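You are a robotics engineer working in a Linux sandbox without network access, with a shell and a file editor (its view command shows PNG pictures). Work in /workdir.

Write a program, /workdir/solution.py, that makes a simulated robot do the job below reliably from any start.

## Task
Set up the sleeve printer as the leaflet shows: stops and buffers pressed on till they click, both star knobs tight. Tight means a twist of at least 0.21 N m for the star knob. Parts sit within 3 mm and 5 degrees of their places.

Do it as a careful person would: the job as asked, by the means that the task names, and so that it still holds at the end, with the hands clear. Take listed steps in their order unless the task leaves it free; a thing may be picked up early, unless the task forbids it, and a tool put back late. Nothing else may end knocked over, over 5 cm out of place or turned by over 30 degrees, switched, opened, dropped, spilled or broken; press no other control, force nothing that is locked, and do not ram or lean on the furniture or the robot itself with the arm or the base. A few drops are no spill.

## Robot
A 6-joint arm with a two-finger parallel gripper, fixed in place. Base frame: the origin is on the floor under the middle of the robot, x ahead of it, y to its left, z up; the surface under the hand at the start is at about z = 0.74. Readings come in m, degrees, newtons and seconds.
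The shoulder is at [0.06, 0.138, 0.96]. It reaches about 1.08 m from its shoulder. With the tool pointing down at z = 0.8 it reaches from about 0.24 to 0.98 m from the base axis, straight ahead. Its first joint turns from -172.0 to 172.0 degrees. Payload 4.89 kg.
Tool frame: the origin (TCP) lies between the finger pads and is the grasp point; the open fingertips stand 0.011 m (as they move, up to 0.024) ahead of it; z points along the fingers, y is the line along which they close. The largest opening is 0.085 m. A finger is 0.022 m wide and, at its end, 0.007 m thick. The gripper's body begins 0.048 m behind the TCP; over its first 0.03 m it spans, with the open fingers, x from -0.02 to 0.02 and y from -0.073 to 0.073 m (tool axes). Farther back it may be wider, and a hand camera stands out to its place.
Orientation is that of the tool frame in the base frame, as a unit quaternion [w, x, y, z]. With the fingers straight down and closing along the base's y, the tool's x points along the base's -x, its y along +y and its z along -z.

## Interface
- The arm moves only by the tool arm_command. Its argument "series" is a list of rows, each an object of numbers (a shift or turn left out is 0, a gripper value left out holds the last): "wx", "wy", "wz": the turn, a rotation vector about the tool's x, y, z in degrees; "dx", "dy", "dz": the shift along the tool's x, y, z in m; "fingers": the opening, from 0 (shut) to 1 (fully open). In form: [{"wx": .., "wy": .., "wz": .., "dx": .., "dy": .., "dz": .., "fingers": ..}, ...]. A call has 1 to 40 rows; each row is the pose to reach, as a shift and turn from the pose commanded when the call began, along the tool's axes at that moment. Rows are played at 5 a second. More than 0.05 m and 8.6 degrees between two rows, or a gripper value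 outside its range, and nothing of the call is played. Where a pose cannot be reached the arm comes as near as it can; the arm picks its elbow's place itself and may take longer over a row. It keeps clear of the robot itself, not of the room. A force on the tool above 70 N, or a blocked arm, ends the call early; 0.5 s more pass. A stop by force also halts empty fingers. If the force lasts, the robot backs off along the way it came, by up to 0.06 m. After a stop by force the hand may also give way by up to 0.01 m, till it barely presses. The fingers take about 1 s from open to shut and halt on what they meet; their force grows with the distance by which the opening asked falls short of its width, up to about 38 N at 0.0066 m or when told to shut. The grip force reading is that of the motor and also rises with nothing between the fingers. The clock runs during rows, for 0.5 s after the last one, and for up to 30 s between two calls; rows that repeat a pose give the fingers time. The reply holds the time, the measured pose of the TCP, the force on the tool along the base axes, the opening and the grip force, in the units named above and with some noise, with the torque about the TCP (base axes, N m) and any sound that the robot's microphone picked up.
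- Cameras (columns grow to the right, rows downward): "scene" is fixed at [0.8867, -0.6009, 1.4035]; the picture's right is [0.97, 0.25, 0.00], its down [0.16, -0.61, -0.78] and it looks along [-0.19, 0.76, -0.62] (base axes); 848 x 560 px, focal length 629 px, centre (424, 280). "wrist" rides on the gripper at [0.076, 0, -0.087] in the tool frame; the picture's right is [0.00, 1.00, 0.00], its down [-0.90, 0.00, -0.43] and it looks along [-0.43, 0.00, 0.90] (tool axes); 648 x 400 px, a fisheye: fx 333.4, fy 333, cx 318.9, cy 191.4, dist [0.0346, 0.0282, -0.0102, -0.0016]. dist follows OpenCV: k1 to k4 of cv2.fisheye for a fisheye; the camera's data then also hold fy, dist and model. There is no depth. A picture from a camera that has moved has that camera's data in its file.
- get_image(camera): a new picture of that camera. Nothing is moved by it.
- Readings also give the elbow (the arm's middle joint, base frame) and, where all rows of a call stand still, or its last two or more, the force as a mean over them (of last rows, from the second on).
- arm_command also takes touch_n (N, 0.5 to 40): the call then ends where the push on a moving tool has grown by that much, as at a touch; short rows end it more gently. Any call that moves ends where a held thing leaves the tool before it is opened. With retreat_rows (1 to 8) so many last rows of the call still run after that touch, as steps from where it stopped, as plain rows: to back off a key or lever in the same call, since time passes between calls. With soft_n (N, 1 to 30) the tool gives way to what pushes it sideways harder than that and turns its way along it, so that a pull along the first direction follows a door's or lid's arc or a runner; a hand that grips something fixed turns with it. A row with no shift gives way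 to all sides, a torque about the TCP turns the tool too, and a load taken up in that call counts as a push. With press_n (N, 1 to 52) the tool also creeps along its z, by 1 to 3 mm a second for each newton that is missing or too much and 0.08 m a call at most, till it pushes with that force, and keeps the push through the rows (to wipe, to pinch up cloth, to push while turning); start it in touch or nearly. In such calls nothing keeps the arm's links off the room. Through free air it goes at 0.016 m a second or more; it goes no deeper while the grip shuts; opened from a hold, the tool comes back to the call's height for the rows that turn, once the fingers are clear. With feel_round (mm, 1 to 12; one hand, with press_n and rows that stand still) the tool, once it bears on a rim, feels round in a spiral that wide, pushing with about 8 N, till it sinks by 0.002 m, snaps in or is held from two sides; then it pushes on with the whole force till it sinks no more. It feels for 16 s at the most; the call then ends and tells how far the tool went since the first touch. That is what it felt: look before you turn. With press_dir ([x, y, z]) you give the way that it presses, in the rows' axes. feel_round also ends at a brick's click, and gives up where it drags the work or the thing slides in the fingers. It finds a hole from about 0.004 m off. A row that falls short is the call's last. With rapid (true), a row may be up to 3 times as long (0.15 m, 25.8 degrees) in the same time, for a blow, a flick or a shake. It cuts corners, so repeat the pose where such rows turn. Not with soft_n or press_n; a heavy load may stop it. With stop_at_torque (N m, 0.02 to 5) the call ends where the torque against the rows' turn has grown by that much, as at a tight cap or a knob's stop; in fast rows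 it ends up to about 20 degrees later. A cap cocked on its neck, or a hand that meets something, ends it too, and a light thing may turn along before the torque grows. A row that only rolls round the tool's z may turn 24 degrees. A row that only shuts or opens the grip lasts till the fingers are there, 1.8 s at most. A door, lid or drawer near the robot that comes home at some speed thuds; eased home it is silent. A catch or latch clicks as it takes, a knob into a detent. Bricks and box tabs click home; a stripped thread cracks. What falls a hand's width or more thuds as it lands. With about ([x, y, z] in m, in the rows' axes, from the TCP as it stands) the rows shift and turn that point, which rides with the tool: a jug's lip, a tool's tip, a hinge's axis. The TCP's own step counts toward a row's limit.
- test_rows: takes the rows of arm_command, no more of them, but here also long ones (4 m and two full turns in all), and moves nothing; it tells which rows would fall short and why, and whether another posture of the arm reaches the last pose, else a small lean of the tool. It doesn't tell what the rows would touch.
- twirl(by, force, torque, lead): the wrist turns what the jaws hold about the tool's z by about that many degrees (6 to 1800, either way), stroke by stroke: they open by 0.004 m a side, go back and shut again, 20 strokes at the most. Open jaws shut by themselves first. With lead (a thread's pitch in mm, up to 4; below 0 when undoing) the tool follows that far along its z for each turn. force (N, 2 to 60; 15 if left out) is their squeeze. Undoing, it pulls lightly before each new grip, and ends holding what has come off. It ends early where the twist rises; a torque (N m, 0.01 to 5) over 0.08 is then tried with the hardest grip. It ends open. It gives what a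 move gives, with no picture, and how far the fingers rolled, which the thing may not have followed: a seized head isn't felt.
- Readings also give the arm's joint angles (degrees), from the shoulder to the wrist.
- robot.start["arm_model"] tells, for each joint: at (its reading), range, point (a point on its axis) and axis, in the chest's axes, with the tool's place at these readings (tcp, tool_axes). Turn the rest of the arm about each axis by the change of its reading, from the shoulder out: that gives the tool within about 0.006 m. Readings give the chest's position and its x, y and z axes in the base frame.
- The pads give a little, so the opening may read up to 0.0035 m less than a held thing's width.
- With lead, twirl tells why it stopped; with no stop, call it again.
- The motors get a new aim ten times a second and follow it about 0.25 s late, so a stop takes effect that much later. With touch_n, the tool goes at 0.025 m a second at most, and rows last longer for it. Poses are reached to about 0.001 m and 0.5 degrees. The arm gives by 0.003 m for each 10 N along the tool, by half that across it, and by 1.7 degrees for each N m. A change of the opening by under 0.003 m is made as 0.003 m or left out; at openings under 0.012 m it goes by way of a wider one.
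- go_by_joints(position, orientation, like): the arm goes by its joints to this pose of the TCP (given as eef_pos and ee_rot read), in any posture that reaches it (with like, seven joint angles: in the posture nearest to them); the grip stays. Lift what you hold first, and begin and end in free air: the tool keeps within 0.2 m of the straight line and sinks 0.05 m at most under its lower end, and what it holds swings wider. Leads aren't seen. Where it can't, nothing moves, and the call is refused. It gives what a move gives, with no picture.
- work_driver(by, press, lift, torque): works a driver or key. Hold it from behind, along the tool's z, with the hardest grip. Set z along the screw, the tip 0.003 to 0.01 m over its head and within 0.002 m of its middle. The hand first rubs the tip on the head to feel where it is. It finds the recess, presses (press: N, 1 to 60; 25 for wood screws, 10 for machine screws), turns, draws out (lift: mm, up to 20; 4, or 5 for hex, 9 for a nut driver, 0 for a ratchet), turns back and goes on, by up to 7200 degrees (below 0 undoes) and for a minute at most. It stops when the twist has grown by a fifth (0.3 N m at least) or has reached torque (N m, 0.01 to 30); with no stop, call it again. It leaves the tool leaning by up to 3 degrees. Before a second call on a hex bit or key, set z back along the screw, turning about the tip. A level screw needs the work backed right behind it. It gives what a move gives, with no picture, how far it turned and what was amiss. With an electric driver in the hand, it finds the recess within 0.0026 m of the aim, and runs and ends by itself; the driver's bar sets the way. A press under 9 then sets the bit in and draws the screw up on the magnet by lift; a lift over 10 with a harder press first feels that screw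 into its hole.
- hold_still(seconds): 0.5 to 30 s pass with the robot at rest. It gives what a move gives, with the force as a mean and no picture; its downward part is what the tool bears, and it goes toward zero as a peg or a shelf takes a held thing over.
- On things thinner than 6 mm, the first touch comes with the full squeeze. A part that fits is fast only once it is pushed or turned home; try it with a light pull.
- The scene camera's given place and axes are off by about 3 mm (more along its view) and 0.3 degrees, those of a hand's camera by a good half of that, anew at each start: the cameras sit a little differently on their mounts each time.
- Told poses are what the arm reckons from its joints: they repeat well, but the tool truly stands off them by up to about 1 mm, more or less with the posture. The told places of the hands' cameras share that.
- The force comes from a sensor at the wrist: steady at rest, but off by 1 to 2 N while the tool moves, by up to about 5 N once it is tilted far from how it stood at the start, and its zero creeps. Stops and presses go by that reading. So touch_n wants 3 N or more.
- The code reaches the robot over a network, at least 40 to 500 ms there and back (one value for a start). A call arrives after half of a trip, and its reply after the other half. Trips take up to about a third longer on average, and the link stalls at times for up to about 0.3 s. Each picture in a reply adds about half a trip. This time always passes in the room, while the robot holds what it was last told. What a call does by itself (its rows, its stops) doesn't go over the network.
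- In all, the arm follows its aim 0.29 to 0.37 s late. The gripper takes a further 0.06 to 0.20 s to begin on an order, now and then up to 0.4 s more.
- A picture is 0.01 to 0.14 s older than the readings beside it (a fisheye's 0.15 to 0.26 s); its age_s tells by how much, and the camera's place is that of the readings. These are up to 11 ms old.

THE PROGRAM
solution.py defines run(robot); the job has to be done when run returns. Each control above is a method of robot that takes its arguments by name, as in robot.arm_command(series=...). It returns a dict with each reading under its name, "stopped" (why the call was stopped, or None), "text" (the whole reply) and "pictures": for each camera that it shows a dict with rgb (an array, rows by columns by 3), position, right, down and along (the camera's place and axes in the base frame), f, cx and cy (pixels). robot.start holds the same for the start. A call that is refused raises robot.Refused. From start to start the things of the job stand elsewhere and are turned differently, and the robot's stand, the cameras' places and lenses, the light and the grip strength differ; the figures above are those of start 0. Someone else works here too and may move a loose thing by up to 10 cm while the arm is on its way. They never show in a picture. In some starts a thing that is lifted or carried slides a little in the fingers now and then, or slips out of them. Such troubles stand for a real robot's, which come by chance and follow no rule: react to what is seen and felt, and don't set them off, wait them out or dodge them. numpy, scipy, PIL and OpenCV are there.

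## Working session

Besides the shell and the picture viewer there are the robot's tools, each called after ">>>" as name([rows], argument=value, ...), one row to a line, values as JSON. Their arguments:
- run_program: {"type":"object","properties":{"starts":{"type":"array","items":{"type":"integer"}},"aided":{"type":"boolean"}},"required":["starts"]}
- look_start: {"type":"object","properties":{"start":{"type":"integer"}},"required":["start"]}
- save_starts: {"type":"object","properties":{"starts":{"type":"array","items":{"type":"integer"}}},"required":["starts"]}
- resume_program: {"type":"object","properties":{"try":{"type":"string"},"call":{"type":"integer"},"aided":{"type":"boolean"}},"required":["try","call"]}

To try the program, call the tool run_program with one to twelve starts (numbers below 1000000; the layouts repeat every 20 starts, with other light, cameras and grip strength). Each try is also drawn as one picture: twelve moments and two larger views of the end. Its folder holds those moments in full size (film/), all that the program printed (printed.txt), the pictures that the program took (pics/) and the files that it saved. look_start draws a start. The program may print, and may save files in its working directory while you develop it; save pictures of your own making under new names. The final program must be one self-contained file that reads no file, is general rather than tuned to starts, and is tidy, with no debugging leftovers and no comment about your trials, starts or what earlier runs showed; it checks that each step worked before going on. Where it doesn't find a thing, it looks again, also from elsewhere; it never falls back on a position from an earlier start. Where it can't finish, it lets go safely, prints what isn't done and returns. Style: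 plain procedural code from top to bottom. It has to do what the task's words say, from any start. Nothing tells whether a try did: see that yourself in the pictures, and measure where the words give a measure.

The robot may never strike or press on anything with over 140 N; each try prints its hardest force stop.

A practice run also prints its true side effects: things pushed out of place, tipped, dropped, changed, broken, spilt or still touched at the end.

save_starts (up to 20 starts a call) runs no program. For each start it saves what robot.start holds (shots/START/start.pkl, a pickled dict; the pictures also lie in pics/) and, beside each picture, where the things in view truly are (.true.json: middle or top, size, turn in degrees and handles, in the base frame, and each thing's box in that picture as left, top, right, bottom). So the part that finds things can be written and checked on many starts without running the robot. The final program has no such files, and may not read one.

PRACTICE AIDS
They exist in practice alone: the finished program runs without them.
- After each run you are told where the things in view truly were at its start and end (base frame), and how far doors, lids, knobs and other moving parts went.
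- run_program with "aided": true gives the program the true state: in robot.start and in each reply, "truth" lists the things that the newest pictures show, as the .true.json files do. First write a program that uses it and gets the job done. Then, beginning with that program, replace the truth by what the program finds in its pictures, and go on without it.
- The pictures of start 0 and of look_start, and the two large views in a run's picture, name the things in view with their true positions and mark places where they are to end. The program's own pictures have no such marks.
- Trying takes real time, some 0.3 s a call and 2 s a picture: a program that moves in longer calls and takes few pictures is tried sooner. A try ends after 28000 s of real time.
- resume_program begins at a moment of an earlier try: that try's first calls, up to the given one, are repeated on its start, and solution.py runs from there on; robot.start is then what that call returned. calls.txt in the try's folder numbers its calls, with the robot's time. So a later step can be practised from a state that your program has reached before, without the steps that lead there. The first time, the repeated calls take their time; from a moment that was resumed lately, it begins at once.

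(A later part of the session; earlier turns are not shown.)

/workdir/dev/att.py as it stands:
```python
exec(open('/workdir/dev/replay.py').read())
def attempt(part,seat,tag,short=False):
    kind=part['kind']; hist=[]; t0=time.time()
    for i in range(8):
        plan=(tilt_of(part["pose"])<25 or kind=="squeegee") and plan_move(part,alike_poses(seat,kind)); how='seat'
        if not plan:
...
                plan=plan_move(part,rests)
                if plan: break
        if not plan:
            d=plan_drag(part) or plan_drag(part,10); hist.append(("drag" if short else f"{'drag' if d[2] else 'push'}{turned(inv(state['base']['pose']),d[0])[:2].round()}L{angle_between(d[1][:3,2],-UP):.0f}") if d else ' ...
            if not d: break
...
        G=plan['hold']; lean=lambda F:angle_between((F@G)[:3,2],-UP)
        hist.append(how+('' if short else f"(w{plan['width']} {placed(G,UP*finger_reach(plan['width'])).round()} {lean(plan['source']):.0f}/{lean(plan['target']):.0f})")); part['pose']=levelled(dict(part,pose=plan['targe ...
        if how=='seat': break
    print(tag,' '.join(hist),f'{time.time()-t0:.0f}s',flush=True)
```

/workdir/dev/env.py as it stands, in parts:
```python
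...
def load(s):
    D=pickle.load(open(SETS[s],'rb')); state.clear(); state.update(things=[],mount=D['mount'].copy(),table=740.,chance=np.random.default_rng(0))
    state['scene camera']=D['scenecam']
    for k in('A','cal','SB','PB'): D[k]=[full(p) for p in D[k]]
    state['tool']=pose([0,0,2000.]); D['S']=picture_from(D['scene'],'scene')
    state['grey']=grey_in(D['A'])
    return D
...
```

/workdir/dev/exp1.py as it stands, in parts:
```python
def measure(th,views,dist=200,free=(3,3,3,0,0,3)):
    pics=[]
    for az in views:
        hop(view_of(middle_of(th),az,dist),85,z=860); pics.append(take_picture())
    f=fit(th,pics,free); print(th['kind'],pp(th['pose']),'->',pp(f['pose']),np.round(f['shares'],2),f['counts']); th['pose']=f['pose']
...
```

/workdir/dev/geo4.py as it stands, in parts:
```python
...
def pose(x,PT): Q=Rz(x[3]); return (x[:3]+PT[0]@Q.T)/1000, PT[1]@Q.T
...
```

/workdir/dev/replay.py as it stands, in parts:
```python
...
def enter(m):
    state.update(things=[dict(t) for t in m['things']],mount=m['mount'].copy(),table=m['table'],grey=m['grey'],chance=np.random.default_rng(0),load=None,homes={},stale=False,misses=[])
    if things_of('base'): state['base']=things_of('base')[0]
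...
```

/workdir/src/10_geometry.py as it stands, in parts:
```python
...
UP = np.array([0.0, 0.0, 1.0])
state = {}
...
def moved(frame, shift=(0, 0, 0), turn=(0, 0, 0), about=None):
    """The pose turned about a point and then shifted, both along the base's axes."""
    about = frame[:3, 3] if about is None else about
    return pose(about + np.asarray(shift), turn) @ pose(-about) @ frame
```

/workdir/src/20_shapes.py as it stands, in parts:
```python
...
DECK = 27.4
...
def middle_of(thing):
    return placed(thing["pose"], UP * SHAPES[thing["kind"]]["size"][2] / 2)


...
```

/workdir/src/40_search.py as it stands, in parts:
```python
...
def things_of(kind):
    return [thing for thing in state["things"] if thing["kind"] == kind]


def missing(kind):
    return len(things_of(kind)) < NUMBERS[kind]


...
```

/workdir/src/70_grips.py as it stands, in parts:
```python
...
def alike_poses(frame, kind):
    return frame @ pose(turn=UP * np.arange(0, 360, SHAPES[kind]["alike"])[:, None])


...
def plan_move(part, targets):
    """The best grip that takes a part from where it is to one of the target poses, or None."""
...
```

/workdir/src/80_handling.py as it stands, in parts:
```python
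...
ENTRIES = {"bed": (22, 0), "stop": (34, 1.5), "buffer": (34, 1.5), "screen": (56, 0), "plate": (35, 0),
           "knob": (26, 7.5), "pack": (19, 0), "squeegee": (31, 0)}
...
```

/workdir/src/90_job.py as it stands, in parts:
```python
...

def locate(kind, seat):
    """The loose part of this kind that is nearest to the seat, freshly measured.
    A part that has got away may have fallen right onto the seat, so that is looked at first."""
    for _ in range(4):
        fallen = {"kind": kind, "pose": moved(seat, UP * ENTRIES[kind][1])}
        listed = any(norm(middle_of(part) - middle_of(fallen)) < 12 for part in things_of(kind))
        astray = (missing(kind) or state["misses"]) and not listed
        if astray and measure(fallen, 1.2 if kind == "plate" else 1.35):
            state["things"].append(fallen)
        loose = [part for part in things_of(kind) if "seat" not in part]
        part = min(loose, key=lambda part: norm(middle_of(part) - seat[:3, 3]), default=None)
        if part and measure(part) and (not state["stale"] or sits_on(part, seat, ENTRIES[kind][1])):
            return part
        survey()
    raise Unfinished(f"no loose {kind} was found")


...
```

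```bash
cd /workdir; cat src/60_looking.py; cat src/70_grips.py
```

```text
# ---------------------------------------------------------------- looking

def view_of(target, azimuth, distance, lean=0.0):
    """The tool's pose from which the wrist camera sees the target in the middle of its picture.
    The camera stands toward the azimuth from the target; a lean brings it lower."""
    tool = frame_of((0, 0, 0), heading(azimuth), -UP) @ pose(turn=(0, -lean, 0))
    return moved(tool, target - placed(tool @ state["mount"], UP * distance))


def pictures_from(tools):
    """Takes a picture from each of the poses that the arm can reach with room to spare."""
    solids = solids_of(state["things"])
    usable = [tool for tool in filter(in_reach, tools)
              if slack_at(tool[None], FULL_OPENING, solids).min() > 5]
    return [take_picture() for tool in usable if travel(tool, FULL_OPENING)]


def look_around(spot, distance, count, things=()):
    """Pictures of a spot from directions well apart, in which these things don't hide it."""
    choices = list(itertools.product(range(0, 360, 20), (0, 15, -15, 30, -35, -55)))
    tools = np.array([view_of(spot, azimuth, distance, lean) for azimuth, lean in choices])
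    rolls = np.array([roll_of(tool) for tool in tools])
    costs = np.abs(choices)[:, 1] / 15 + np.abs(rolls) / 150
    costs += 100 * (slack_at(tools, FULL_OPENING, solids_of(state["things"])).min(axis=1) <= 5)
    for i, tool in enumerate(tools):
        costs[i] += 100 * (not in_reach(tool))
        costs[i] += 10 * hidden({"tool": tool, "opening": FULL_OPENING}, spot[None], things)[0]
    sights = unit((tools @ state["mount"])[:, :3, 3] - spot)
    chosen = []
    for _ in range(count):
        chosen.append(costs.argmin())
        costs += 10 * np.maximum(0, 1 - norm(sights - sights[chosen[-1]], axis=1) / 0.75)
    order = np.sign(rolls[chosen].mean() - roll_of(state["tool"])) or 1
    return pictures_from(tools[sorted(set(chosen), key=lambda i: order * rolls[i])])


def calibrate(base, pictures):
    """Fits the wrist camera's mount and the base's pose together to the five coloured discs."""
    found = []
    for picture in pictures:
        alone = fit(base, [picture], (5, 5, 5, 0, 0, 1), (8, 4, 2), DISCS)
        found.append(find_edges(picture, DISCS, alone["pose"], others_than(base) + [alone], 1.5))
    mount = state["mount"]

    def errors(change):
        state["mount"] = mount @ pose(change[:3], change[3:6])
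        frame = moved(base["pose"], change[6:9], change[9:])
        return np.concatenate([misfit(picture, points, normals, frame)
                               for picture, (points, normals, _) in zip(pictures, found)] + [change * 0.02])

    change = np.zeros(12)
    for scale in (4, 0.4):
        change = least_squares(errors, change, loss="cauchy", f_scale=scale).x
    base["pose"] = moved(base["pose"], change[6:9], change[9:])
    state["table"] = base["pose"][2, 3]
    return np.median(np.abs(errors(change)[:-12]))


def calibration_pictures(base):
    middle = placed(base["pose"], UP * DECK)
    inward = np.degrees(np.arctan2(*(SHOULDER - middle)[1::-1]))
    views = [(-135, 0), (-135, -35), (-45, 20), (-45, -30), (45, 20), (45, -30), (135, 0), (135, -35)]
    targets = placed(base["pose"], [(60 * (-1) ** (i % 3), 0, DECK) for i in range(len(views))])
    return pictures_from([view_of(target, inward + azimuth, 260, lean)
                          for target, (azimuth, lean) in zip(targets, views)])


def sweep(variant):
    """Pictures of the whole table from above; each variant takes them from other places."""
    side, out = heading(120 * variant)[:2] * (variant > 0)
    spots = [(azimuth, SHOULDER + heading(azimuth) * (720 - 1.5 * azimuth + 70 * out))
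             for azimuth in np.arange(-22, 91, 14) + 5 * side]
    if state["tool"][1, 3] > 300:
        spots.reverse()
    return pictures_from([view_of(np.r_[spot[:2], state["table"]], azimuth - 90, 440, -20)
                          for azimuth, spot in spots])


def find_leaflet():
    if missing("leaflet"):
        find("leaflet", [take_picture("scene")])


def find_base():
    """Finds the leaflet and the base, and calibrates the wrist camera. Gives the pictures taken."""
    for variant in range(4):
        find_leaflet()
        pictures = sweep(variant)
        find_leaflet()
        state["grey"] = grey_in(pictures)
        find("base", pictures)
        for base in things_of("base"):
            close = calibration_pictures(base)
            calibrate(base, close)
            if calibrate(base, close + pictures) < 0.6:
                state["base"] = base
                return pictures + close
            state["things"] = others_than(base)
    raise Unfinished("the printer's base was not found")


def survey(pictures=None):
    """Lists anew all the parts that lie loose, and looks closer where one is missing."""
    state.update(surveys=state["surveys"] + 1, stale=False)
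    if pictures is None:
        pictures = sweep(state["surveys"]) + look_around(middle_of(state["base"]), 330, 2)
    state["things"] = [thing for thing in state["things"] if thing["kind"] in FURNITURE or "seat" in thing]
    for kind in ("screen", "bed", "pack", "squeegee", "board"):
        guesses = find(kind, pictures)
    for board in (things_of("board") + guesses)[:1]:
        pictures += look_around(middle_of(board), 330, 3, things_of("leaflet"))
    doubtful = {kind: find(kind, pictures) for kind in NUMBERS if kind != "leaflet"}
    known = solids_of(thing for thing in state["things"] if thing["kind"] != "leaflet")
    for kind, guesses in doubtful.items():
        for guess in guesses[:3]:
            near = distance_to(known, middle_of(guess)[None], 200)[0] < 200
            if near and missing(kind) and gap_below(guess) > -8:
                pictures += look_around(middle_of(guess), 300, 2, state["things"])
                again = find(kind, pictures)
                state["things"] += [thing for thing in again[:1] if missing(kind) and credible(thing, 1.1)]
    lost = [kind for kind in NUMBERS if kind not in FURNITURE and missing(kind)]
    for spot in odd_spots(pictures)[:4] if lost else []:
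        close = look_around(spot + UP * 12, 260, 3, state["things"]) if any(map(missing, lost)) else []
        for kind in filter(missing, lost):
            thing = identify(kind, spot + UP * SHAPES[kind]["cue"][2], close + pictures)
            state["things"] += [thing] if thing and credible(thing) else []


def levelled(part):
    """A small part set flat on its ground if it is nearly so; a round one is spun so that its y is level."""
    frame, model = part["pose"], SHAPES[part["kind"]]
    underside = placed(frame, surface_of(model["solids"][:1], 8) * [0.9, 0.9, 0])
    grounds = ground_under(underside, others_than(part))
    grounded = np.ptp(grounds) < 1 and abs(frame[2, 3] - grounds[0]) < 2
    if model["size"][0] < 50 and tilt_of(frame) < 5 and grounded:
        return frame_of(middle_of(part) - UP * model["size"][2] / 2, np.cross(frame[:3, 1], UP), UP)
    if model["alike"] < 60 and 1 < tilt_of(frame) < 179:
        return frame_of(frame[:3, 3], UP, frame[:3, 2])
    return frame


def refitted(part, views, afresh=False):
    """The part fitted to the views; afresh, it is also tried in its other ways of lying."""
    kind, things = part["kind"], state["things"]
    state["things"] = others_than(part)
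    guesses = [judged({"kind": kind, "pose": home_in(kind, part["pose"][None], views, 3)}, views)]
    if afresh and not (credible(guesses[0]) and tilt_of(guesses[0]["pose"]) < 5):
        guesses += filter(None, [identify(kind, middle_of(part), [view[0] for view in views])])
    best = right_way_round(max(guesses, key=lambda guess: guess["score"]), views)
    best["credible"] = credible(best, 0.9) and norm(middle_of(best) - middle_of(part)) < 25
    best["pose"] = levelled(best)
    state["things"] = things
    return best


def hole_end_down(plug, pictures):
    """The plug's pose, turned end for end if its hole shows at the other end."""
    frame, middle = plug["pose"], middle_of(plug)
    if 45 < tilt_of(frame) < 135:
        azimuth = np.degrees(np.arctan2(frame[1, 2], frame[0, 2]))
        pictures = pictures + pictures_from([view_of(middle, azimuth + turn, 220, 22) for turn in (0, 180)])
    ends = [frame, moved(frame, turn=frame[:3, 1] * 180, about=middle)]
    signs = [0.0, 0.0]
    for (i, end), picture in itertools.product(enumerate(ends), pictures):
        facing = -end[:3, 2] @ unit(camera_of(picture)[:3, 3] - middle)
        rings = [placed(end, np.c_[circle(radius), np.zeros(24)]) for radius in (1.5, 5.5)]
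        if facing > 0.35 and not hidden(picture, rings[1][::3] - end[:3, 2], others_than(plug)).any():
            tones = np.log(sampled(picture["smooth"], pixels(picture, np.array(rings))).sum(-1) + 20)
            hole, face = np.abs(tones - np.median(tones[1])).mean(axis=1)
            signs[i] += facing ** 2 * (hole - 1.5 * face - 0.02)
    return ends[int(signs[1] > signs[0] + 0.01)]


def measure(part, least=0.9):
    """Fits a part to new pictures from close by. Tells whether it still is where it was.
    The parts around it are refitted too, and the list is marked stale if one of them has gone."""
    size = SHAPES[part["kind"]]["size"]
    views = prepared(look_around(middle_of(part), 220 + size[0] / 4, 3, others_than(part)))
    seen = refitted(part, views, afresh=size[0] < 50) if len(views) > 1 else {"credible": False}
    if not seen["credible"] or support(seen) < least:
        return False
    keeps_end = part["kind"] not in PLUGS or seen["pose"][:3, 2] @ part["pose"][:3, 2] > 0
    part["pose"] = seen["pose"] @ (pose() if keeps_end else pose(UP * size[2], (0, 180, 0)))
    if part["kind"] in PLUGS:
        part["pose"] = hole_end_down(part, [view[0] for view in views])
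    for other in others_than(part):
        middle = middle_of(other)[None]
        near = [(picture, tones, mask) for picture, tones, mask in views
                if norm(camera_of(picture)[:3, 3] - middle) < 320
                and sampled(mask, pixels(picture, middle)[None]) > 0.9
                and not hidden(picture, middle, others_than(other))[0]]
        if len(near) > 1 and other["kind"] not in FURNITURE and "seat" not in other:
            seen = refitted(other, near)
            if seen["credible"] and support(seen) > 1.2:
                other["pose"] = seen["pose"]
            elif support(seen) < 0.8 and seen["count"] > 30:
                state["stale"] = True
    return True


# ---------------------------------------------------------------- choosing a grip

def end_faces(height, half, depth, penalty):
    """A part's top and bottom as faces to grip while it lies on its side, with the hand either way round."""
    frame = pose((0, depth / 2, height / 2), (90, 0, 0))
    return [(frame @ pose(turn=UP * turn), height, half, depth, penalty) for turn in (0, 180)]


# For each kind, the pairs of faces to grip: a frame midway between their lower edges with y across
# them, the width between them, their half length and height, and a penalty. The bed and the
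# screen are held off their middles, so that the camera sees one of their holes.
FACES = {
    "bed": [(pose((-48, 0, 0)), 56, 40, 18, 0)],
    "stop": [(pose(), 18, 0, 19, 0), *end_faces(19, 6, 14, 12)],
    "buffer": [(pose(), 18, 0, 20, 0), *end_faces(20, 6, 14, 12)],
    "screen": [(pose((35 * side, 62.5, 1), UP * 90 * (1 + side)), 25, 40, 21, 0) for side in (-1, 1)],
    "plate": [(pose(), 24, 22, 9, 0), (pose(turn=UP * 90), 44, 12, 9, 2)],
    "knob": [(pose(UP * 10), 30.6, 8.5, 14, 0), (pose(UP * 10, UP * 90), 34, 0, 14, 4),
             *end_faces(24, 6, 14, 12)],
    "pack": [(pose(), 44, 70, 20, 0)],
    "squeegee": [(pose(UP * 50), 17, 44, 28, 0), (pose(UP * 42, (180, 0, 0)), 17, 44, 20, 4),
                 *end_faces(78, 44, 6, 6)],
}


@functools.lru_cache
def grips_on(kind):
    """The ways to hold a kind of part, the best first: cost, the tool's pose in its frame, width."""
    grips = []
    leans = sorted({*range(-180, 180, 15), -22, -8, 8, 22})
    for frame, width, half, height, penalty in FACES[kind]:
        face = np.array([(x, 0, z) for x in np.linspace(-half, half, 1 + int(half))
                         for z in np.arange(0.5, height)])
        offsets = (0, 3.5, -3.5, 7, -7) if half < 20 else np.linspace(-0.7, 0.7, 7) * half
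        levels = [level for level in (-1, 1.5, 3, 4.5, 6.5, 8.5, 10.5, 12.5, 15, 18) if level < height - 2]
        for lean, offset, level in itertools.product(leans, offsets, levels):
            tips = pose((offset, 0, level), (0, 180 + lean, 0))
            across, _, ahead = placed(inv(tips), face).T
            covered = np.clip(-ahead / 2 - 0.25, 0, 1) * (np.abs(across) < 10.5) * (ahead > -37)
            held = covered.sum() / np.sum(np.abs(face[:, 0]) < 10.5)
            if held > 0.25:
                cost = penalty + 10 * max(0, 1 - held) + 3 * abs(offset) / (half + 10)
                grips.append((cost, frame @ tips @ pose(-UP * finger_reach(width)), width))
    return sorted(grips, key=lambda grip: grip[0])


def crowding(slack):
    """A cost for each row of slacks, which grows as they near zero and is huge below."""
    return np.exp(-np.maximum(slack, -3) / 1.5).sum(axis=1) / 20 + 1e3 * (slack.min(axis=1) < -0.5)


def wariness(tools):
    """A cost for each pose of the tool, which is high near those at which a grip has failed."""
    costs = np.zeros(len(tools))
    for miss in state["misses"]:
        apart = norm(tools[:, :3, 3] - miss[:3, 3], axis=1) + 30 * norm(tools[:, :3, 2] - miss[:3, 2], axis=1)
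        costs += 5 * np.exp(-(apart + 30 * norm(np.cross(tools[:, :3, 1], miss[:3, 1]), axis=1)) / 10)
    return costs


def best_of(frames, hold, width, part):
    """Of the poses of a part, the one at which a hold suits the arm and the surroundings best.
    Gives the cost, the pose and how wide the fingers are to open there."""
    best = np.inf, None, None
    tools = frames @ hold
    leans = np.degrees(np.arccos(np.clip(-tools[:, 2, 2], -1, 1)))
    usable = [i for i in np.flatnonzero((leans < 53) & (np.abs(tools[:, 2, 1]) < 0.7))
              if in_reach(tools[i]) and in_reach(moved(tools[i], UP * 40))]
    if not usable:
        return best
    tools, solids = tools[usable], solids_of(others_than(part))
    costs = leans[usable] / 8 + 15 * np.abs(tools[:, 2, 1]) + [abs(roll_of(tool)) / 150 for tool in tools]
    costs += crowding(slack_at(tools, width, solids)) + wariness(tools)
    for opening in (min(width + 12, FULL_OPENING), width + 6) if costs.min() < 1e3 else ():
        points, needs = hand_points(round(opening))
        own = distance_to(SHAPES[part["kind"]]["solids"], placed(hold, points)) - needs
        total = costs + crowding(own[None]) + crowding(slack_at(tools, opening, solids))
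        if total.min() < min(best[0], 1e3):
            best = total.min(), frames[usable[total.argmin()]], opening
    return best


def alike_poses(frame, kind):
    return frame @ pose(turn=UP * np.arange(0, 360, SHAPES[kind]["alike"])[:, None])


def standing_over(height, part):
    """The solids, but for the part's, that rise clearly above a height."""
    return [(frame, half, radius) for frame, half, radius in solids_of(others_than(part))
            if frame[2, 3] + np.abs(frame[2, :3]) @ half > height + 2]


def free_spots(part):
    """The roomiest level places on the base and the board."""
    size, spots, rooms = SHAPES[part["kind"]]["size"][0], [], []
    for ground in things_of("base") + things_of("board"):
        length, width, height = SHAPES[ground["kind"]]["size"]
        x, y = length / 2 - 40, width / 2 - 40
        grid = np.mgrid[-x:x:10, -y:y:10, height:height + 1]
        grid = placed(ground["pose"], grid.reshape(3, -1).T)
        spots += list(grid)
        room = distance_to(standing_over(grid[:, 2].max(), part), grid + UP * 5, 55 + size / 2)
        rooms += list(room - size / 2 - norm(grid - middle_of(part), axis=1) / 40)
    chosen = []
    for i in np.argsort(rooms)[::-1]:
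        if rooms[i] > 5 and len(chosen) < 4 and all(norm(spots[i] - spot) > 50 for spot in chosen):
            chosen.append(spots[i])
    return chosen


def upright_rests(part):
    """Poses at which a part can be put down: a small one on a free spot, a large one where it lay."""
    if SHAPES[part["kind"]]["size"][0] > 50:
        home = state["homes"].get(part["kind"])
        return [] if home is None else alike_poses(home, part["kind"])
    return np.array([pose(spot, UP * turn) for spot in free_spots(part) for turn in range(0, 360, 30)])


def lying_rests(part, tip, spins, width):
    """Poses on a free spot, tipped over by a rotation vector and spun about the part's axis, with
    room for a grip of this width that leans by 45 degrees and so can give the part a quarter turn."""
    size, solids, rests = SHAPES[part["kind"]]["size"], solids_of(others_than(part)), []
    level = abs(turned(pose(turn=tip), size)[2]) / 2
    for spot, turn in itertools.product(free_spots(part), range(0, 360, 30)):
        middle = pose(spot + UP * level, UP * turn)
        tool = middle @ pose(turn=(0, 225, 0)) @ pose(-UP * (finger_reach(width) + 4), (0, 0, 180))
        if in_reach(tool) and slack_at(tool[None], width + 6, solids).min() > 0:
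            rests += [middle @ pose(turn=tip) @ pose(-UP * size[2] / 2, UP * spin) for spin in spins]
    return np.array(rests)


def stages_of(part):
    """The sets of poses by way of which a part can get to its seat, the one nearest to it first."""
    yield upright_rests(part)
    if part["kind"] == "squeegee":
        yield lying_rests(part, (0, 90, 0), (0, 180), 17)
        yield lying_rests(part, (90, 0, 0), (0, 180), 78)
    elif part["kind"] == "plate":
        yield lying_rests(part, (45, 0, 0), (0, 180), 44)  # from there it falls flat
    elif part["kind"] in PLUGS + ("knob",):
        width = SHAPES[part["kind"]]["size"][0]
        yield lying_rests(part, (0, 90, 0), (0, 90, 180, 270), width)
        yield lying_rests(part, (0, 180, 0), (0,), width)


def plan_move(part, targets):
    """The best grip that takes a part from where it is to one of the target poses, or None."""
    sources = alike_poses(part["pose"], part["kind"])
    plan, limit = None, 45
    for cost, hold, width in grips_on(part["kind"]) if len(targets) else []:
        if cost > limit - 2:
            break
        first, source, opening = best_of(sources, hold, width, part)
        if cost + first < limit:
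            second, target, _ = best_of(targets, hold, width, part)
            if cost + first + second < limit:
                limit = cost + first + second
                plan = {"source": source, "hold": hold, "width": width, "opening": opening, "target": target}
    return plan


def fingertips_at(point, along, lean=0.0):
    """The tool's pose with its shut fingertips at a point and its x toward a direction."""
    return frame_of(point, along, -UP) @ pose(turn=(0, lean, 0)) @ pose(-UP * finger_reach(0))


def plan_drag(part, whim=0.0):
    """The straight shift that gains a part most room and brings it within easy reach, the tool's pose
    for it, and whether the fingertips press on the part or push it from behind.
    With a whim, a short shift that gains nothing may be chosen too: it can shake a jammed part loose."""
    others, middle = others_than(part), middle_of(part)
    points = placed(part["pose"], surface_of(SHAPES[part["kind"]]["solids"], 6))
    aside = norm((points - middle)[:, :2], axis=1)
    standing = standing_over(points[(2 * aside + points[:, 2]).argmin(), 2], part)
    floor = ground_under(middle[None], others)[0]
    top = points[(aside + 1e3 * (points[:, 2] < middle[2] + 3)).argmin()].copy()
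    top[2] = points[norm((points - top)[:, :2], axis=1) < 10, 2].max()
    headings = [heading(turn_of(state["base"]["pose"])[2] + turn) for turn in range(0, 360, 15)]
    presses = [(fingertips_at(top + UP * (1 + lean / 5), along, lean), True)
               for lean in (0, 25) for along in headings[::2]]
    plan, most, level = None, 0, abs(part["pose"][2, 2]) > 0.9
    for along in headings:
        shifts = along * np.arange(0, 170, 5)[:, None]
        rooms = distance_to(standing, points + shifts[:, None], 35).min(axis=1)
        borne = (ground_under(points + shifts[:, None], others) > floor - 2).mean(axis=1)
        free = np.cumprod((rooms > min(rooms[0], 0) - 1.5) & (borne > borne[0] - 0.1))
        far = np.maximum(norm((middle + shifts - SHOULDER)[:, :2], axis=1), 850)
        gains = rooms - rooms[0] + (far[0] - far) / 2 - norm(shifts, axis=1) / 15
        gains = (gains + whim * state["chance"].uniform() * (norm(shifts, axis=1) > 32)) * free
        behind = np.r_[middle[:2], floor + 4] + along * (((points - middle) @ along).min() - 16)
        across = np.cross(along, UP)
        pushes = [(fingertips_at(behind + across * side, across * way), False)
                  for side in (0, 5, -5, 10, -10) for way in (1, -1) if not is_large(part["kind"])]
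        for tool, pressing in presses + pushes if gains.max() > max(3, most) else []:
            way = pose(shifts[:gains.argmax() + 1]) @ tool
            slack = slack_at(way, 0, solids_of(others)).min(axis=1)
            reached = gains[:len(way)] * np.cumprod((slack > -0.5) & [in_reach(step) for step in way])
            cost = angle_between(tool[:3, 2], -UP) / 5 + abs(roll_of(tool)) / 100 + max(0, 5 - slack[0]) / 2
            cost += wariness(way[:1])[0] + 4 * (pressing != level)
            merit = reached.max() / (1 + cost / 5)
            if reached.max() > 3 and merit > most:
                plan, most = (shifts[reached.argmax()], tool, pressing), merit
    return plan
```

```bash
cd /workdir; ls; ls runs 2>/dev/null | tail -15; cat dev/replay.py; cat dev/lg.sh; cat dev/t29.py
```

```text
__pycache__
build.sh
dev
pics
runs
shots
solution.py
src
start0
v
023_start141
023_start145
023_start150
024_start116
024_start118
024_start122
024_start132
024_start135
024_start137
024_start141
024_start150
024_start152
024_start154
024_start157
024_start159
exec(open('/workdir/dev/env.py').read())
def load_run(name):
    d=glob.glob(f'/workdir/runs/{name}')[0]; M=pickle.load(open(d+'/meta.pkl','rb')); files=sorted(f for f in glob.glob(d+'/pics/*.png') if not f.split('/')[-1].startswith('000'))
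    files.sort(key=lambda f:int(f.split('/')[-1].split('_')[0]))
    assert len(files)==len(M),(len(files),len(M))
    for m,f in zip(M,files): m['file']=f
    return M
def pic(m):
    state['tool']=m['tool']; state['opening']=m['opening']
    return picture_from(dict(m['lens'],rgb=cv2.imread(m['file'])[:,:,::-1]),m['camera'])
def enter(m):
    state.update(things=[dict(t) for t in m['things']],mount=m['mount'].copy(),table=m['table'],grey=m['grey'],chance=np.random.default_rng(0),load=None,homes={},stale=False,misses=[])
    if things_of('base'): state['base']=things_of('base')[0]
def true_things(m): return from_truth(m['truth'])
#!/bin/sh
# lg.sh RUN [from-call] [to-call]: short log
awk -v a=${2:-0} -v b=${3:-99999} '$1+0>=a && $1+0<=b' /workdir/runs/$1/log.txt | grep -v -E "refitted [a-z]+ views . ok True sup 1\.[5-9]|insert True|press_home True|press_n.: (20|35)|sits_on True|stopped in row [0-9]+: the force on the tool changed" | sed -E 's/ +/ /g' | cut -c1-${W:-170}
exec(open('/workdir/dev/att.py').read())
SQ=(120,-94,29.6)
for r,kind,n,near,place in [('023_start135','squeegee',1475,(837,-3),SQ),('023_start141','squeegee',1520,(920,3),SQ),('023_start116','squeegee',1322,(676,68),SQ),('023_start132','squeegee',1848,(846,-61),SQ),('023_start150','squeegee',1945,(910,98),SQ),('022_start115','squeegee',1140,(882,222),SQ),('022_start120','squeegee',1735,(651,81),SQ),('023_start150','buffer',510,(768,184),(-125,-24.5,27.4)),('023_start150','buffer',660,(775,184),(-125,-24.5,27.4)),('023_start118','pack',1305,(770,-32),(-52,-94,27.4))]:
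    M=load_run(r); m=[m for m in M if m['n']>=n][0]; enter(m); state['tool']=m['tool']
    part=min(things_of(kind),key=lambda t:norm(middle_of(t)[:2]-near))
    if kind=='squeegee' and 0: state['homes']={kind:things_of('board')[0]['pose']@pose((*RACK,8.2))}
    attempt(part,state['base']['pose']@pose(place),r+' '+kind)
```

```bash
cd /workdir; cat dev/env.py dev/att.py; cat > dev/t30.py <<'E'
exec(open('/workdir/dev/att.py').read())
for r,n in [('024_start116',144),('024_start132',140)]:
    M=pickle.load(open(f'/workdir/runs/{r}/meta.pkl','rb'))
    m=[m for m in M if m['n']>=n][0]; enter(m); state['tool']=m['tool']
    print(r,m['n'],[(middle_of(t).round(1)) for t in things_of('bed')])
    beds=things_of('bed'); part=beds[0]
    seat=state['base']['pose']@pose((0,38,DECK))
    print('with',bool(plan_move(part,alike_poses(seat,'bed'))))
    state['things']=[t for t in state['things'] if t['kind']!='bed' or t is part]
    print('without',bool(plan_move(part,alike_poses(seat,'bed'))))
E
python3 dev/t30.py; dev/lg.sh 024_start116 90 175; dev/lg.sh 024_start132 90 170
```

```text
import glob,pickle,sys,time
exec(''.join(open(f).read() for f in sorted(glob.glob('/workdir/src/*.py')))+open('/workdir/dev/aid.py').read())
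SETS={int(f.split('start')[1].split('/')[0]):f for f in sorted(glob.glob('/workdir/runs/00[89]_start*/survey.pkl'))}
def full(p):
    state['tool']=p['tool']; state['opening']=p['opening']; return picture_from(p['lens'])
def load(s):
    D=pickle.load(open(SETS[s],'rb')); state.clear(); state.update(things=[],mount=D['mount'].copy(),table=740.,chance=np.random.default_rng(0))
    state['scene camera']=D['scenecam']
    for k in('A','cal','SB','PB'): D[k]=[full(p) for p in D[k]]
    state['tool']=pose([0,0,2000.]); D['S']=picture_from(D['scene'],'scene')
    state['grey']=grey_in(D['A'])
    return D
def draw(p,things,scale=2,edges=None):
    im=cv2.resize(p['lens']['rgb'].astype(np.uint8)[:,:,::-1],None,fx=scale,fy=scale,interpolation=cv2.INTER_CUBIC)
    for t in things:
        E=SHAPES[t['kind']]['edges'] if edges is None else edges
        pts,_,shown,_=outline_in(p,E,t['pose'])
        if shown.any():
            shown[shown]=~hidden(p,pts[shown],[t])
            for u in pixels(p,pts[shown]): cv2.circle(im,tuple(((u+.5)*scale-.5).round().astype(int).tolist()),1,(0,0,255),-1)
    return im
def crop(im,p,c,r,scale):
    u=((pixels(p,np.array([c]))[0]+.5)*scale).astype(int)
    return np.pad(im,((2000,2000),(2000,2000),(0,0)))[u[1]+2000-r:u[1]+2000+r,u[0]+2000-r:u[0]+2000+r].copy()
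def mosaic(name,ims,cols):
    h=max(i.shape[0] for i in ims); w=max(i.shape[1] for i in ims)
    ims=[np.pad(i,((0,h-i.shape[0]),(0,w-i.shape[1]),(0,0))) for i in ims]
    while len(ims)%cols: ims.append(ims[0]*0)
    cv2.imwrite(name,np.vstack([np.hstack(ims[i:i+cols]) for i in range(0,len(ims),cols)]))
exec(open('/workdir/dev/replay.py').read())
def attempt(part,seat,tag,short=False):
    kind=part['kind']; hist=[]; t0=time.time()
    for i in range(8):
        plan=(tilt_of(part["pose"])<25 or kind=="squeegee") and plan_move(part,alike_poses(seat,kind)); how='seat'
        if not plan:
            for how,rests in zip(('stage','lay','flat/over'),stages_of(part)):
                plan=plan_move(part,rests)
                if plan: break
        if not plan:
            d=plan_drag(part) or plan_drag(part,10); hist.append(("drag" if short else f"{'drag' if d[2] else 'push'}{turned(inv(state['base']['pose']),d[0])[:2].round()}L{angle_between(d[1][:3,2],-UP):.0f}") if d else 'STUCK')
            if not d: break
            part['pose']=moved(part['pose'],d[0]); continue
        G=plan['hold']; lean=lambda F:angle_between((F@G)[:3,2],-UP)
        hist.append(how+('' if short else f"(w{plan['width']} {placed(G,UP*finger_reach(plan['width'])).round()} {lean(plan['source']):.0f}/{lean(plan['target']):.0f})")); part['pose']=levelled(dict(part,pose=plan['target']))
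        if how=='seat': break
    print(tag,' '.join(hist),f'{time.time()-t0:.0f}s',flush=True)
024_start116 144 [array([627.8, 247.8, 788.2]), array([627.8, 247.8, 788.2])]
with False
without True
024_start132 140 [array([694.8, -17.4, 782.5]), array([694.8, -17.4, 782.5])]
with False
without False
 93 238 measure bed True [627.7 248. 788. ] tilt 0.5 err [ 0.7 -0. 0. ] yaw -0.4 tilt 0.5/0 STALE 
 93 238 sits_on False [-6.7 1. 11.7][0.4 0. 2.7] 
 128 326 survey missing [] (19s)
 136 354 measure bed True [627.8 247.8 788.2] tilt 0.4 err [ 0.8 -0.2 0.2] yaw -0.2 tilt 0.4/0 
 144 371 measure bed True [627.7 248. 788.2] tilt 0.5 err [ 0.7 -0. 0.2] yaw -0.3 tilt 0.5/0 
 144 371 sits_on False [-6.8 1. 12. ][0.4 0.1 2.7] 
 144 371 plan_move none 
 144 371 plan_move none 
 152 393 measure bed True [627.6 248. 788.4] tilt 0.4 err [0.6 0. 0.4] yaw -0.3 tilt 0.4/0 
 160 410 measure bed True [627.4 248. 787.9] tilt 0.4 err [ 0.4 -0. -0.1] yaw -0.3 tilt 0.4/0 
 160 410 sits_on False [-7. 0.8 11.7][ 0.1 0.5 -177.3] 
 160 410 plan_move none 
 160 410 plan_move none 
 168 432 measure bed True [627.8 248. 788.2] tilt 0.4 err [ 0.8 -0. 0.2] yaw -0.3 tilt 0.4/0 
 91 219 measure bed True [694.9 -17.4 782.2] tilt 2.8 err [-0.1 0.6 0.2] yaw -0.1 tilt 2.8/3 STALE 
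 91 219 sits_on False [ 0.3 10.5 5.6][-0.1 2.8 -4.7] 
 124 288 survey missing [] (19s)
 132 313 measure bed True [694.8 -17.4 782.5] tilt 2.8 err [-0.2 0.6 0.5] yaw -0.1 tilt 2.8/3 
 140 329 measure bed True [694.8 -17.2 782.2] tilt 2.6 err [-0.2 0.8 0.2] yaw -0.1 tilt 2.6/3 
 140 329 sits_on False [ 0.3 10.4 5.7][-0.1 2.6 -4.7] 
 140 329 plan_move none 
 140 329 plan_move none 
 148 349 measure bed True [694.8 -17.3 782.3] tilt 2.6 err [-0.2 0.7 0.3] yaw -0.1 tilt 2.6/3 
 148 349 sits_on False [ 0.4 10.5 5.8][-0.1 2.6 -4.6] 
 148 349 plan_move none 
 148 349 plan_move none 
 156 368 measure bed True [695. -17.3 782.8] tilt 2.8 err [0. 0.7 0.8] yaw -0.1 tilt 2.8/3 
 164 384 measure bed True [695. -17.3 782.1] tilt 2.8 err [-0. 0.7 0.1] yaw -0.1 tilt 2.8/3 
 164 384 sits_on False [ 0.2 10.6 5.5][ 0. 2.8 -4.6] 
 164 384 plan_move none 
 164 384 plan_move none 
```

```bash
cd /workdir; cp -r src v/src_ctx7; python3 - <<'E'
p='src/90_job.py'; s=open(p).read()
old=s[s.index('def locate('):s.index('        loose = [part')]
new='''def is_listed(part):
    return any(norm(middle_of(other) - middle_of(part)) < 12 for other in things_of(part["kind"]))


def look_on_seat(kind, seat):
    """Lists a part that has got away if it has fallen onto its seat or next to it."""
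    part = {"kind": kind, "pose": moved(seat, UP * ENTRIES[kind][1])}
    found = not is_listed(part) and measure(part, 1.2 if kind == "plate" else 1.35)
    if found and not is_listed(part):
        state["things"].append(part)


def locate(kind, seat):
    """The loose part of this kind that is nearest to the seat, freshly measured."""
    for _ in range(4):
        if missing(kind) or state["misses"]:
            look_on_seat(kind, seat)
'''
open(p,'w').write(s.replace(old,new))
E
sed -n 18,50p src/90_job.py; cat src/10_geometry.py src/50_motion.py src/55_room.py
```

```text
    return square and np.hypot(x, y) < 2.4 and -2.5 < z < rest + 2


def is_listed(part):
    return any(norm(middle_of(other) - middle_of(part)) < 12 for other in things_of(part["kind"]))


def look_on_seat(kind, seat):
    """Lists a part that has got away if it has fallen onto its seat or next to it."""
    part = {"kind": kind, "pose": moved(seat, UP * ENTRIES[kind][1])}
    found = not is_listed(part) and measure(part, 1.2 if kind == "plate" else 1.35)
    if found and not is_listed(part):
        state["things"].append(part)


def locate(kind, seat):
    """The loose part of this kind that is nearest to the seat, freshly measured."""
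    for _ in range(4):
        if missing(kind) or state["misses"]:
            look_on_seat(kind, seat)
        loose = [part for part in things_of(kind) if "seat" not in part]
        part = min(loose, key=lambda part: norm(middle_of(part) - seat[:3, 3]), default=None)
        if part and measure(part) and (not state["stale"] or sits_on(part, seat, ENTRIES[kind][1])):
            return part
        survey()
    raise Unfinished(f"no loose {kind} was found")


def turned_plate(seat):
    """The plate under a knob's seat if it has been knocked askew since it was put on, else None."""
    plate = min(things_of("plate"), key=lambda plate: norm(middle_of(plate) - seat[:3, 3]))
    return plate if measure(plate) and not sits_on(plate, moved(seat, -UP * 9)) else None

"""Sets up the sleeve printer in the order of its leaflet.

Lengths are in mm and angles in degrees. A pose is a 4 x 4 matrix. A thing is a dict with
its kind and its pose; its own frame has the origin in the middle of its underside.
"""
import functools
import itertools

import cv2
import numpy as np
from numpy.linalg import inv, norm
from scipy.ndimage import maximum_filter1d
from scipy.optimize import least_squares
from scipy.spatial.transform import Rotation

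UP = np.array([0.0, 0.0, 1.0])

state = {}


class Unfinished(Exception):
    """The job cannot be carried on."""


# ---------------------------------------------------------------- geometry

def unit(vectors):
    return vectors / (np.sqrt(np.einsum("...i,...i", vectors, vectors))[..., None] + 1e-12)


def pose(place=(0, 0, 0), turn=(0, 0, 0)):
    """The pose with this place and rotation vector; rows of them give a stack of poses."""
    place, turn = np.broadcast_arrays(np.asarray(place, float), np.asarray(turn, float))
    frame = np.zeros(place.shape[:-1] + (4, 4))
    frame[..., :3, :3] = Rotation.from_rotvec(np.array(turn), degrees=True).as_matrix()
    frame[..., :3, 3] = place
    frame[..., 3, 3] = 1
    return frame


def frame_of(place, x_axis, z_axis):
    frame = pose(place)
    z_axis = unit(np.asarray(z_axis, float))
    y_axis = unit(np.cross(z_axis, x_axis))
    frame[:3, :3] = np.column_stack([np.cross(y_axis, z_axis), y_axis, z_axis])
    return frame


def turn_of(frame):
    return Rotation.from_matrix(frame[:3, :3]).as_rotvec(degrees=True)


def heading(angle):
    return np.array([np.cos(np.radians(angle)), np.sin(np.radians(angle)), 0.0])


def angle_between(a, b):
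    return np.degrees(np.arctan2(norm(np.cross(a, b)), np.dot(a, b)))


def tilt_of(frame):
    return angle_between(frame[:3, 2], UP)


def turned(frame, vectors):
    return np.asarray(vectors) @ np.swapaxes(frame[..., :3, :3], -1, -2)


def placed(frame, points):
    shift = frame[:3, 3] if frame.ndim == 2 else frame[:, None, :3, 3]
    return turned(frame, points) + shift


def moved(frame, shift=(0, 0, 0), turn=(0, 0, 0), about=None):
    """The pose turned about a point and then shifted, both along the base's axes."""
    about = frame[:3, 3] if about is None else about
    return pose(about + np.asarray(shift), turn) @ pose(-about) @ frame


# ---------------------------------------------------------------- the arm

FULL_OPENING = 85.3


def note(reply):
    """Keeps the readings of a reply."""
    w, x, y, z = reply["ee_rot"]
    turn = Rotation.from_quat([x, y, z, w]).as_rotvec(degrees=True)
    state["tool"] = pose(np.array(reply["eef_pos"]) * 1000, turn)
    state["opening"] = reply["width"] * 1000
    state["clicks"] += "snap" in reply["text"]
    return reply


def told_camera(raw):
    return frame_of(np.array(raw["position"]) * 1000, raw["right"], raw["along"])


def picture_from(raw, camera="wrist"):
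    picture = {"smooth": cv2.GaussianBlur(raw["rgb"].astype(np.float32), (0, 0), 0.6), "lens": raw,
               "tool": state["tool"], "opening": state["opening"]}
    if camera == "scene":
        picture.update({"fixed at": told_camera(raw), "grey": grey_in([picture])})
    return picture


def take_picture(camera="wrist"):
    return picture_from(state["robot"].get_image(camera=camera)["pictures"][camera], camera)


def wrist_joints(place, along):
    """Where the wrist's three joints are when the tool is at a place and points along a direction."""
    last = place - 242 * along
    reach = (last - SHOULDER)[:2]
    across = heading(np.degrees(np.arctan2(reach[1], reach[0]) + np.arccos(min(1.0, 133.4 / norm(reach)))))
    middle = last - 100 * unit(np.cross(along, across))
    return np.array([middle - 133.4 * across, middle, last])


def wrist_axis(place, along):
    _, middle, last = wrist_joints(place, along)
    return unit(last - middle)


def roll_of(tool):
    ahead = wrist_axis(tool[:3, 3], tool[:3, 2])
    return np.degrees(np.arctan2(ahead @ tool[:3, 1], -ahead @ tool[:3, 0]))


def in_reach(tool):
    """Whether the arm gets there unstretched, and without leaning back into its own stand."""
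    x, y, z = wrist_joints(tool[:3, 3], tool[:3, 2])[0] - SHOULDER
    stretch = norm([x, y, z])
    if not (185 < stretch < 808 and abs(roll_of(tool)) < 165):
        return False
    upper_arm = np.arcsin(z / stretch) + np.arccos((425 ** 2 + stretch ** 2 - 392 ** 2) / (2 * 425 * stretch))
    return np.degrees(upper_arm) < np.interp(np.degrees(np.arctan2(y, x)), (10, 35, 60), (118, 102, 95))


def way_between(start, end, step):
    """Poses from one to the other: eased at both ends, clear of the stand, never past the wrist's stop."""
    rolls = roll_of(start), roll_of(end)
    swing = angle_between(start[:3, 2], end[:3, 2]) + abs(rolls[1] - rolls[0])
    swing += angle_between(*(wrist_axis(tool[:3, 3], tool[:3, 2]) for tool in (start, end)))
    count = int(np.ceil(1.3 * max(norm(end[:3, 3] - start[:3, 3]) / step, swing / (step / 6), 0.5)))
    nearest = min(480, *(norm((tool[:3, 3] - SHOULDER)[:2]) for tool in (start, end)))
    way = []
    for share in np.arange(1, count + 1) / count:
        share -= 0.3 * np.sin(2 * np.pi * share) / (2 * np.pi)
        between = start + (end - start) * share
        outward, along = (between[:3, 3] - SHOULDER) * [1, 1, 0], unit(between[:3, 2])
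        place = between[:3, 3] + unit(outward) * max(0, nearest - norm(outward))
        roll = rolls[0] + (rolls[1] - rolls[0]) * share
        way.append(frame_of(place, -wrist_axis(place, along), along) @ pose(turn=UP * roll))
    return way


def row_of(change, opening=None):
    values = np.r_[change[:3, 3] / 1000, turn_of(change)]
    row = dict(zip(("dx", "dy", "dz", "wx", "wy", "wz"), values.tolist()))
    if opening is not None:
        row["fingers"] = float(np.clip(opening / FULL_OPENING, 0, 1))
    return row


def command(changes, opening=None, **options):
    """Plays changes of the tool's pose, given along the tool's own axes."""
    return note(state["robot"].arm_command(series=[row_of(change, opening) for change in changes], **options))


def follow(way, opening=None):
    """Goes through the poses and comes to rest. Tells whether nothing stopped the arm."""
    steps = []
    for before, after in zip([state["tool"]] + way, way):
        change = inv(before) @ after
        count = int(max(norm(change[:3, 3]) / 43, norm(turn_of(change)) / 7)) + 1
        shares = np.arange(1, count + 1)[:, None] / count
        steps += list(before @ pose(change[:3, 3] * shares, turn_of(change) * shares))
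    while steps:
        part, steps = steps[:18], steps[18:]
        part += [] if steps else part[-1:] * 2
        stopped = command([inv(state["tool"]) @ tool for tool in part], opening)["stopped"]
        off = inv(state["tool"]) @ part[-1]
        if stopped or norm(off[:3, 3]) > 6 or norm(turn_of(off)) > 1.5:
            return False
    return True


def shift_by(shift, step=15.0, opening=None, **options):
    """Moves straight, along the base's axes, and keeps the tool's direction as it is."""
    count = int(np.clip(np.ceil(norm(shift) / step), 1, 38))
    along = np.asarray(shift) @ state["tool"][:3, :3]
    return command([pose(along * min(i / count, 1)) for i in range(1, count + 3)], opening, **options)


def set_opening(opening):
    return command([pose()] * 3, opening)


def settle_at(tool, point=(0, 0, 0), tolerance=0.3, turn_tolerance=0.6):
    """Brings a point of the tool close to where it is at the given pose, sideways and in turn.

    The arm leaves out corrections that are finer than its smallest step, so each one is made
    by way of a short detour, until the reading is good."""
    for attempt in range(14):
        turn = turn_of(tool @ inv(state["tool"]))
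        shift = placed(tool, point) - placed(state["tool"], point)
        askew = abs(turn[2]) > turn_tolerance or norm(turn[:2]) > 0.5
        slack = 1 + attempt / 10
        if norm(shift) > 30 or norm(turn) > 6:
            return False
        if not askew and norm(shift[:2]) < tolerance * slack and abs(shift[2]) < 1.5:
            return True
        turn = turn * (np.abs(turn) > [0.3, 0.3, turn_tolerance])
        shift, turn = (v - np.clip(v, -limit, limit) / 2 for v, limit in ((shift, 0.5), (turn, 0.25)))
        side = heading(137.5 * attempt) * (2.2 + 0.37 * (attempt % 4))
        swing = UP * (abs(turn[2]) > 0) * (1.1 + 0.17 * (attempt % 5)) * (-1) ** attempt
        now = state["tool"]
        detour, goal = (inv(now) @ moved(now, shift + side * far, turn + swing * far, placed(now, point))
                        for far in (1, 0))
        if command([detour, goal, goal, goal])["stopped"]:
            return False
    return norm(shift) < 2


# ---------------------------------------------------------------- keeping clear

@functools.lru_cache
def hand_points(opening):
    """Points on the hand, and the room that each needs: least at the fingertips."""
    solids = hand_solids(opening)
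    points = np.concatenate([surface_of([solid], 6 if solid[1].min() < 8 else 15) for solid in solids])
    points = points[distance_to(solids, points) > -1]
    return points, 1 + 0.05 * (finger_reach(opening) - points[:, 2])


def load_points():
    """Points on the part that is held, in the tool's frame."""
    load = state["load"]
    if load is None:
        return np.zeros((0, 3))
    return placed(load["in hand"], surface_of(SHAPES[load["kind"]]["solids"], 25))


def slack_at(tools, opening, solids):
    """For each pose of the tool: how much more room than they need the points of hand and wrist have."""
    points, needs = hand_points(round(opening))
    points = placed(tools, points)
    joints = np.array([wrist_joints(tool[:3, 3], tool[:3, 2]) for tool in tools])
    return np.hstack([np.minimum(distance_to(solids, points), points[..., 2] - state["table"]) - needs,
                      distance_to(solids, joints, 110) - 80])


def skyline(points):
    """For each point, the height of the tallest thing but the leaflet within 40 mm of its plumb line."""
    peaks = surface_of(solids_of(thing for thing in state["things"] if thing["kind"] != "leaflet"), 12)
    cells, wanted = (tuple((some[..., :2] / 5 + 350).astype(int).T) for some in (peaks, points))
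    heights = np.full((700, 700), state["table"] + 40, np.float32)
    np.maximum.at(heights, cells, peaks[:, 2])
    return cv2.dilate(heights, cv2.getStructuringElement(cv2.MORPH_ELLIPSE, (17, 17)))[wanted].T


def body_points():
    """Points on the hand and its load, in the tool's frame."""
    return np.vstack([hand_points(round(state["opening"]) if state["load"] else 0)[0], load_points()])


def raised(tools):
    """The poses of a way, lifted until the hand and its load pass over everything but the leaflet,
    and drawn in as far as the arm needs for that. Where all things are known, a load is carried
    no higher than it has to be, so that it could not fall far."""
    points = placed(np.array(tools), body_points())
    low = state["load"] and len(state["things"]) + 1 == sum(NUMBERS.values())
    lifts = ((skyline(points) + 20 if low else state["table"] + 118) - points[..., 2]).max(axis=1)
    way = []
    for tool, lift in zip(tools, maximum_filter1d(lifts, 3 if low else 1)):
        tool = moved(tool, UP * max(0, lift))
        stretch = wrist_joints(tool[:3, 3], tool[:3, 2])[0] - SHOULDER
        way.append(moved(tool, -unit(stretch * [1, 1, 0]) * max(0, norm(stretch) - 804) * 1.1))
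    return np.array(way)


def way_across(start, end):
    """The way between two raised poses, with a detour if the leaflet stands in it."""
    leaflets, step = things_of("leaflet"), 30 if state["load"] else 40
    away = sum((unit(leaflet["pose"][:3, 2] * [1, 1, 0]) for leaflet in leaflets), np.zeros(3))
    ways = []
    for pull, rise in ((0, 0), (60, 0), (120, 0), (60, 80), (180, 0), (120, 100), (0, 190)):
        stations = [start, end]
        if pull or rise:
            stations[1:1] = [moved(tool, away * pull + UP * rise) for tool in stations]
        way = raised([tool for leg in zip(stations, stations[1:]) for tool in way_between(*leg, step)])
        room = slack_at(way, FULL_OPENING, solids_of(leaflets)).min(axis=1)
        room = np.minimum(room, distance_to(solids_of(leaflets), placed(way, body_points())).min(axis=1))
        ways.append((room.min() - 100 * (not all(in_reach(tool) for tool in way[:-1])), list(way)))
        if ways[-1][0] >= min(10, room[-1] - 1):
            return ways[-1][1]
    return max(ways, key=lambda way: way[0])[1]


def rise():
    lift = (raised([state["tool"]])[0] - state["tool"])[:3, 3]
    return lift[2] < 3 or not shift_by(lift, 20)["stopped"]


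def travel(goal, opening=None):
    """Goes up, across and, feeling its way, down to a pose. Tells whether the tool got there."""
    if not (rise() and follow(way_across(state["tool"], raised([goal])[0]), opening)):
        return False
    down = goal[:3, 3] - state["tool"][:3, 3]
    if down[2] < -3 and shift_by(down, 8, touch_n=7)["stopped"]:
        return False
    return norm(goal[:3, 3] - state["tool"][:3, 3]) < 6
```

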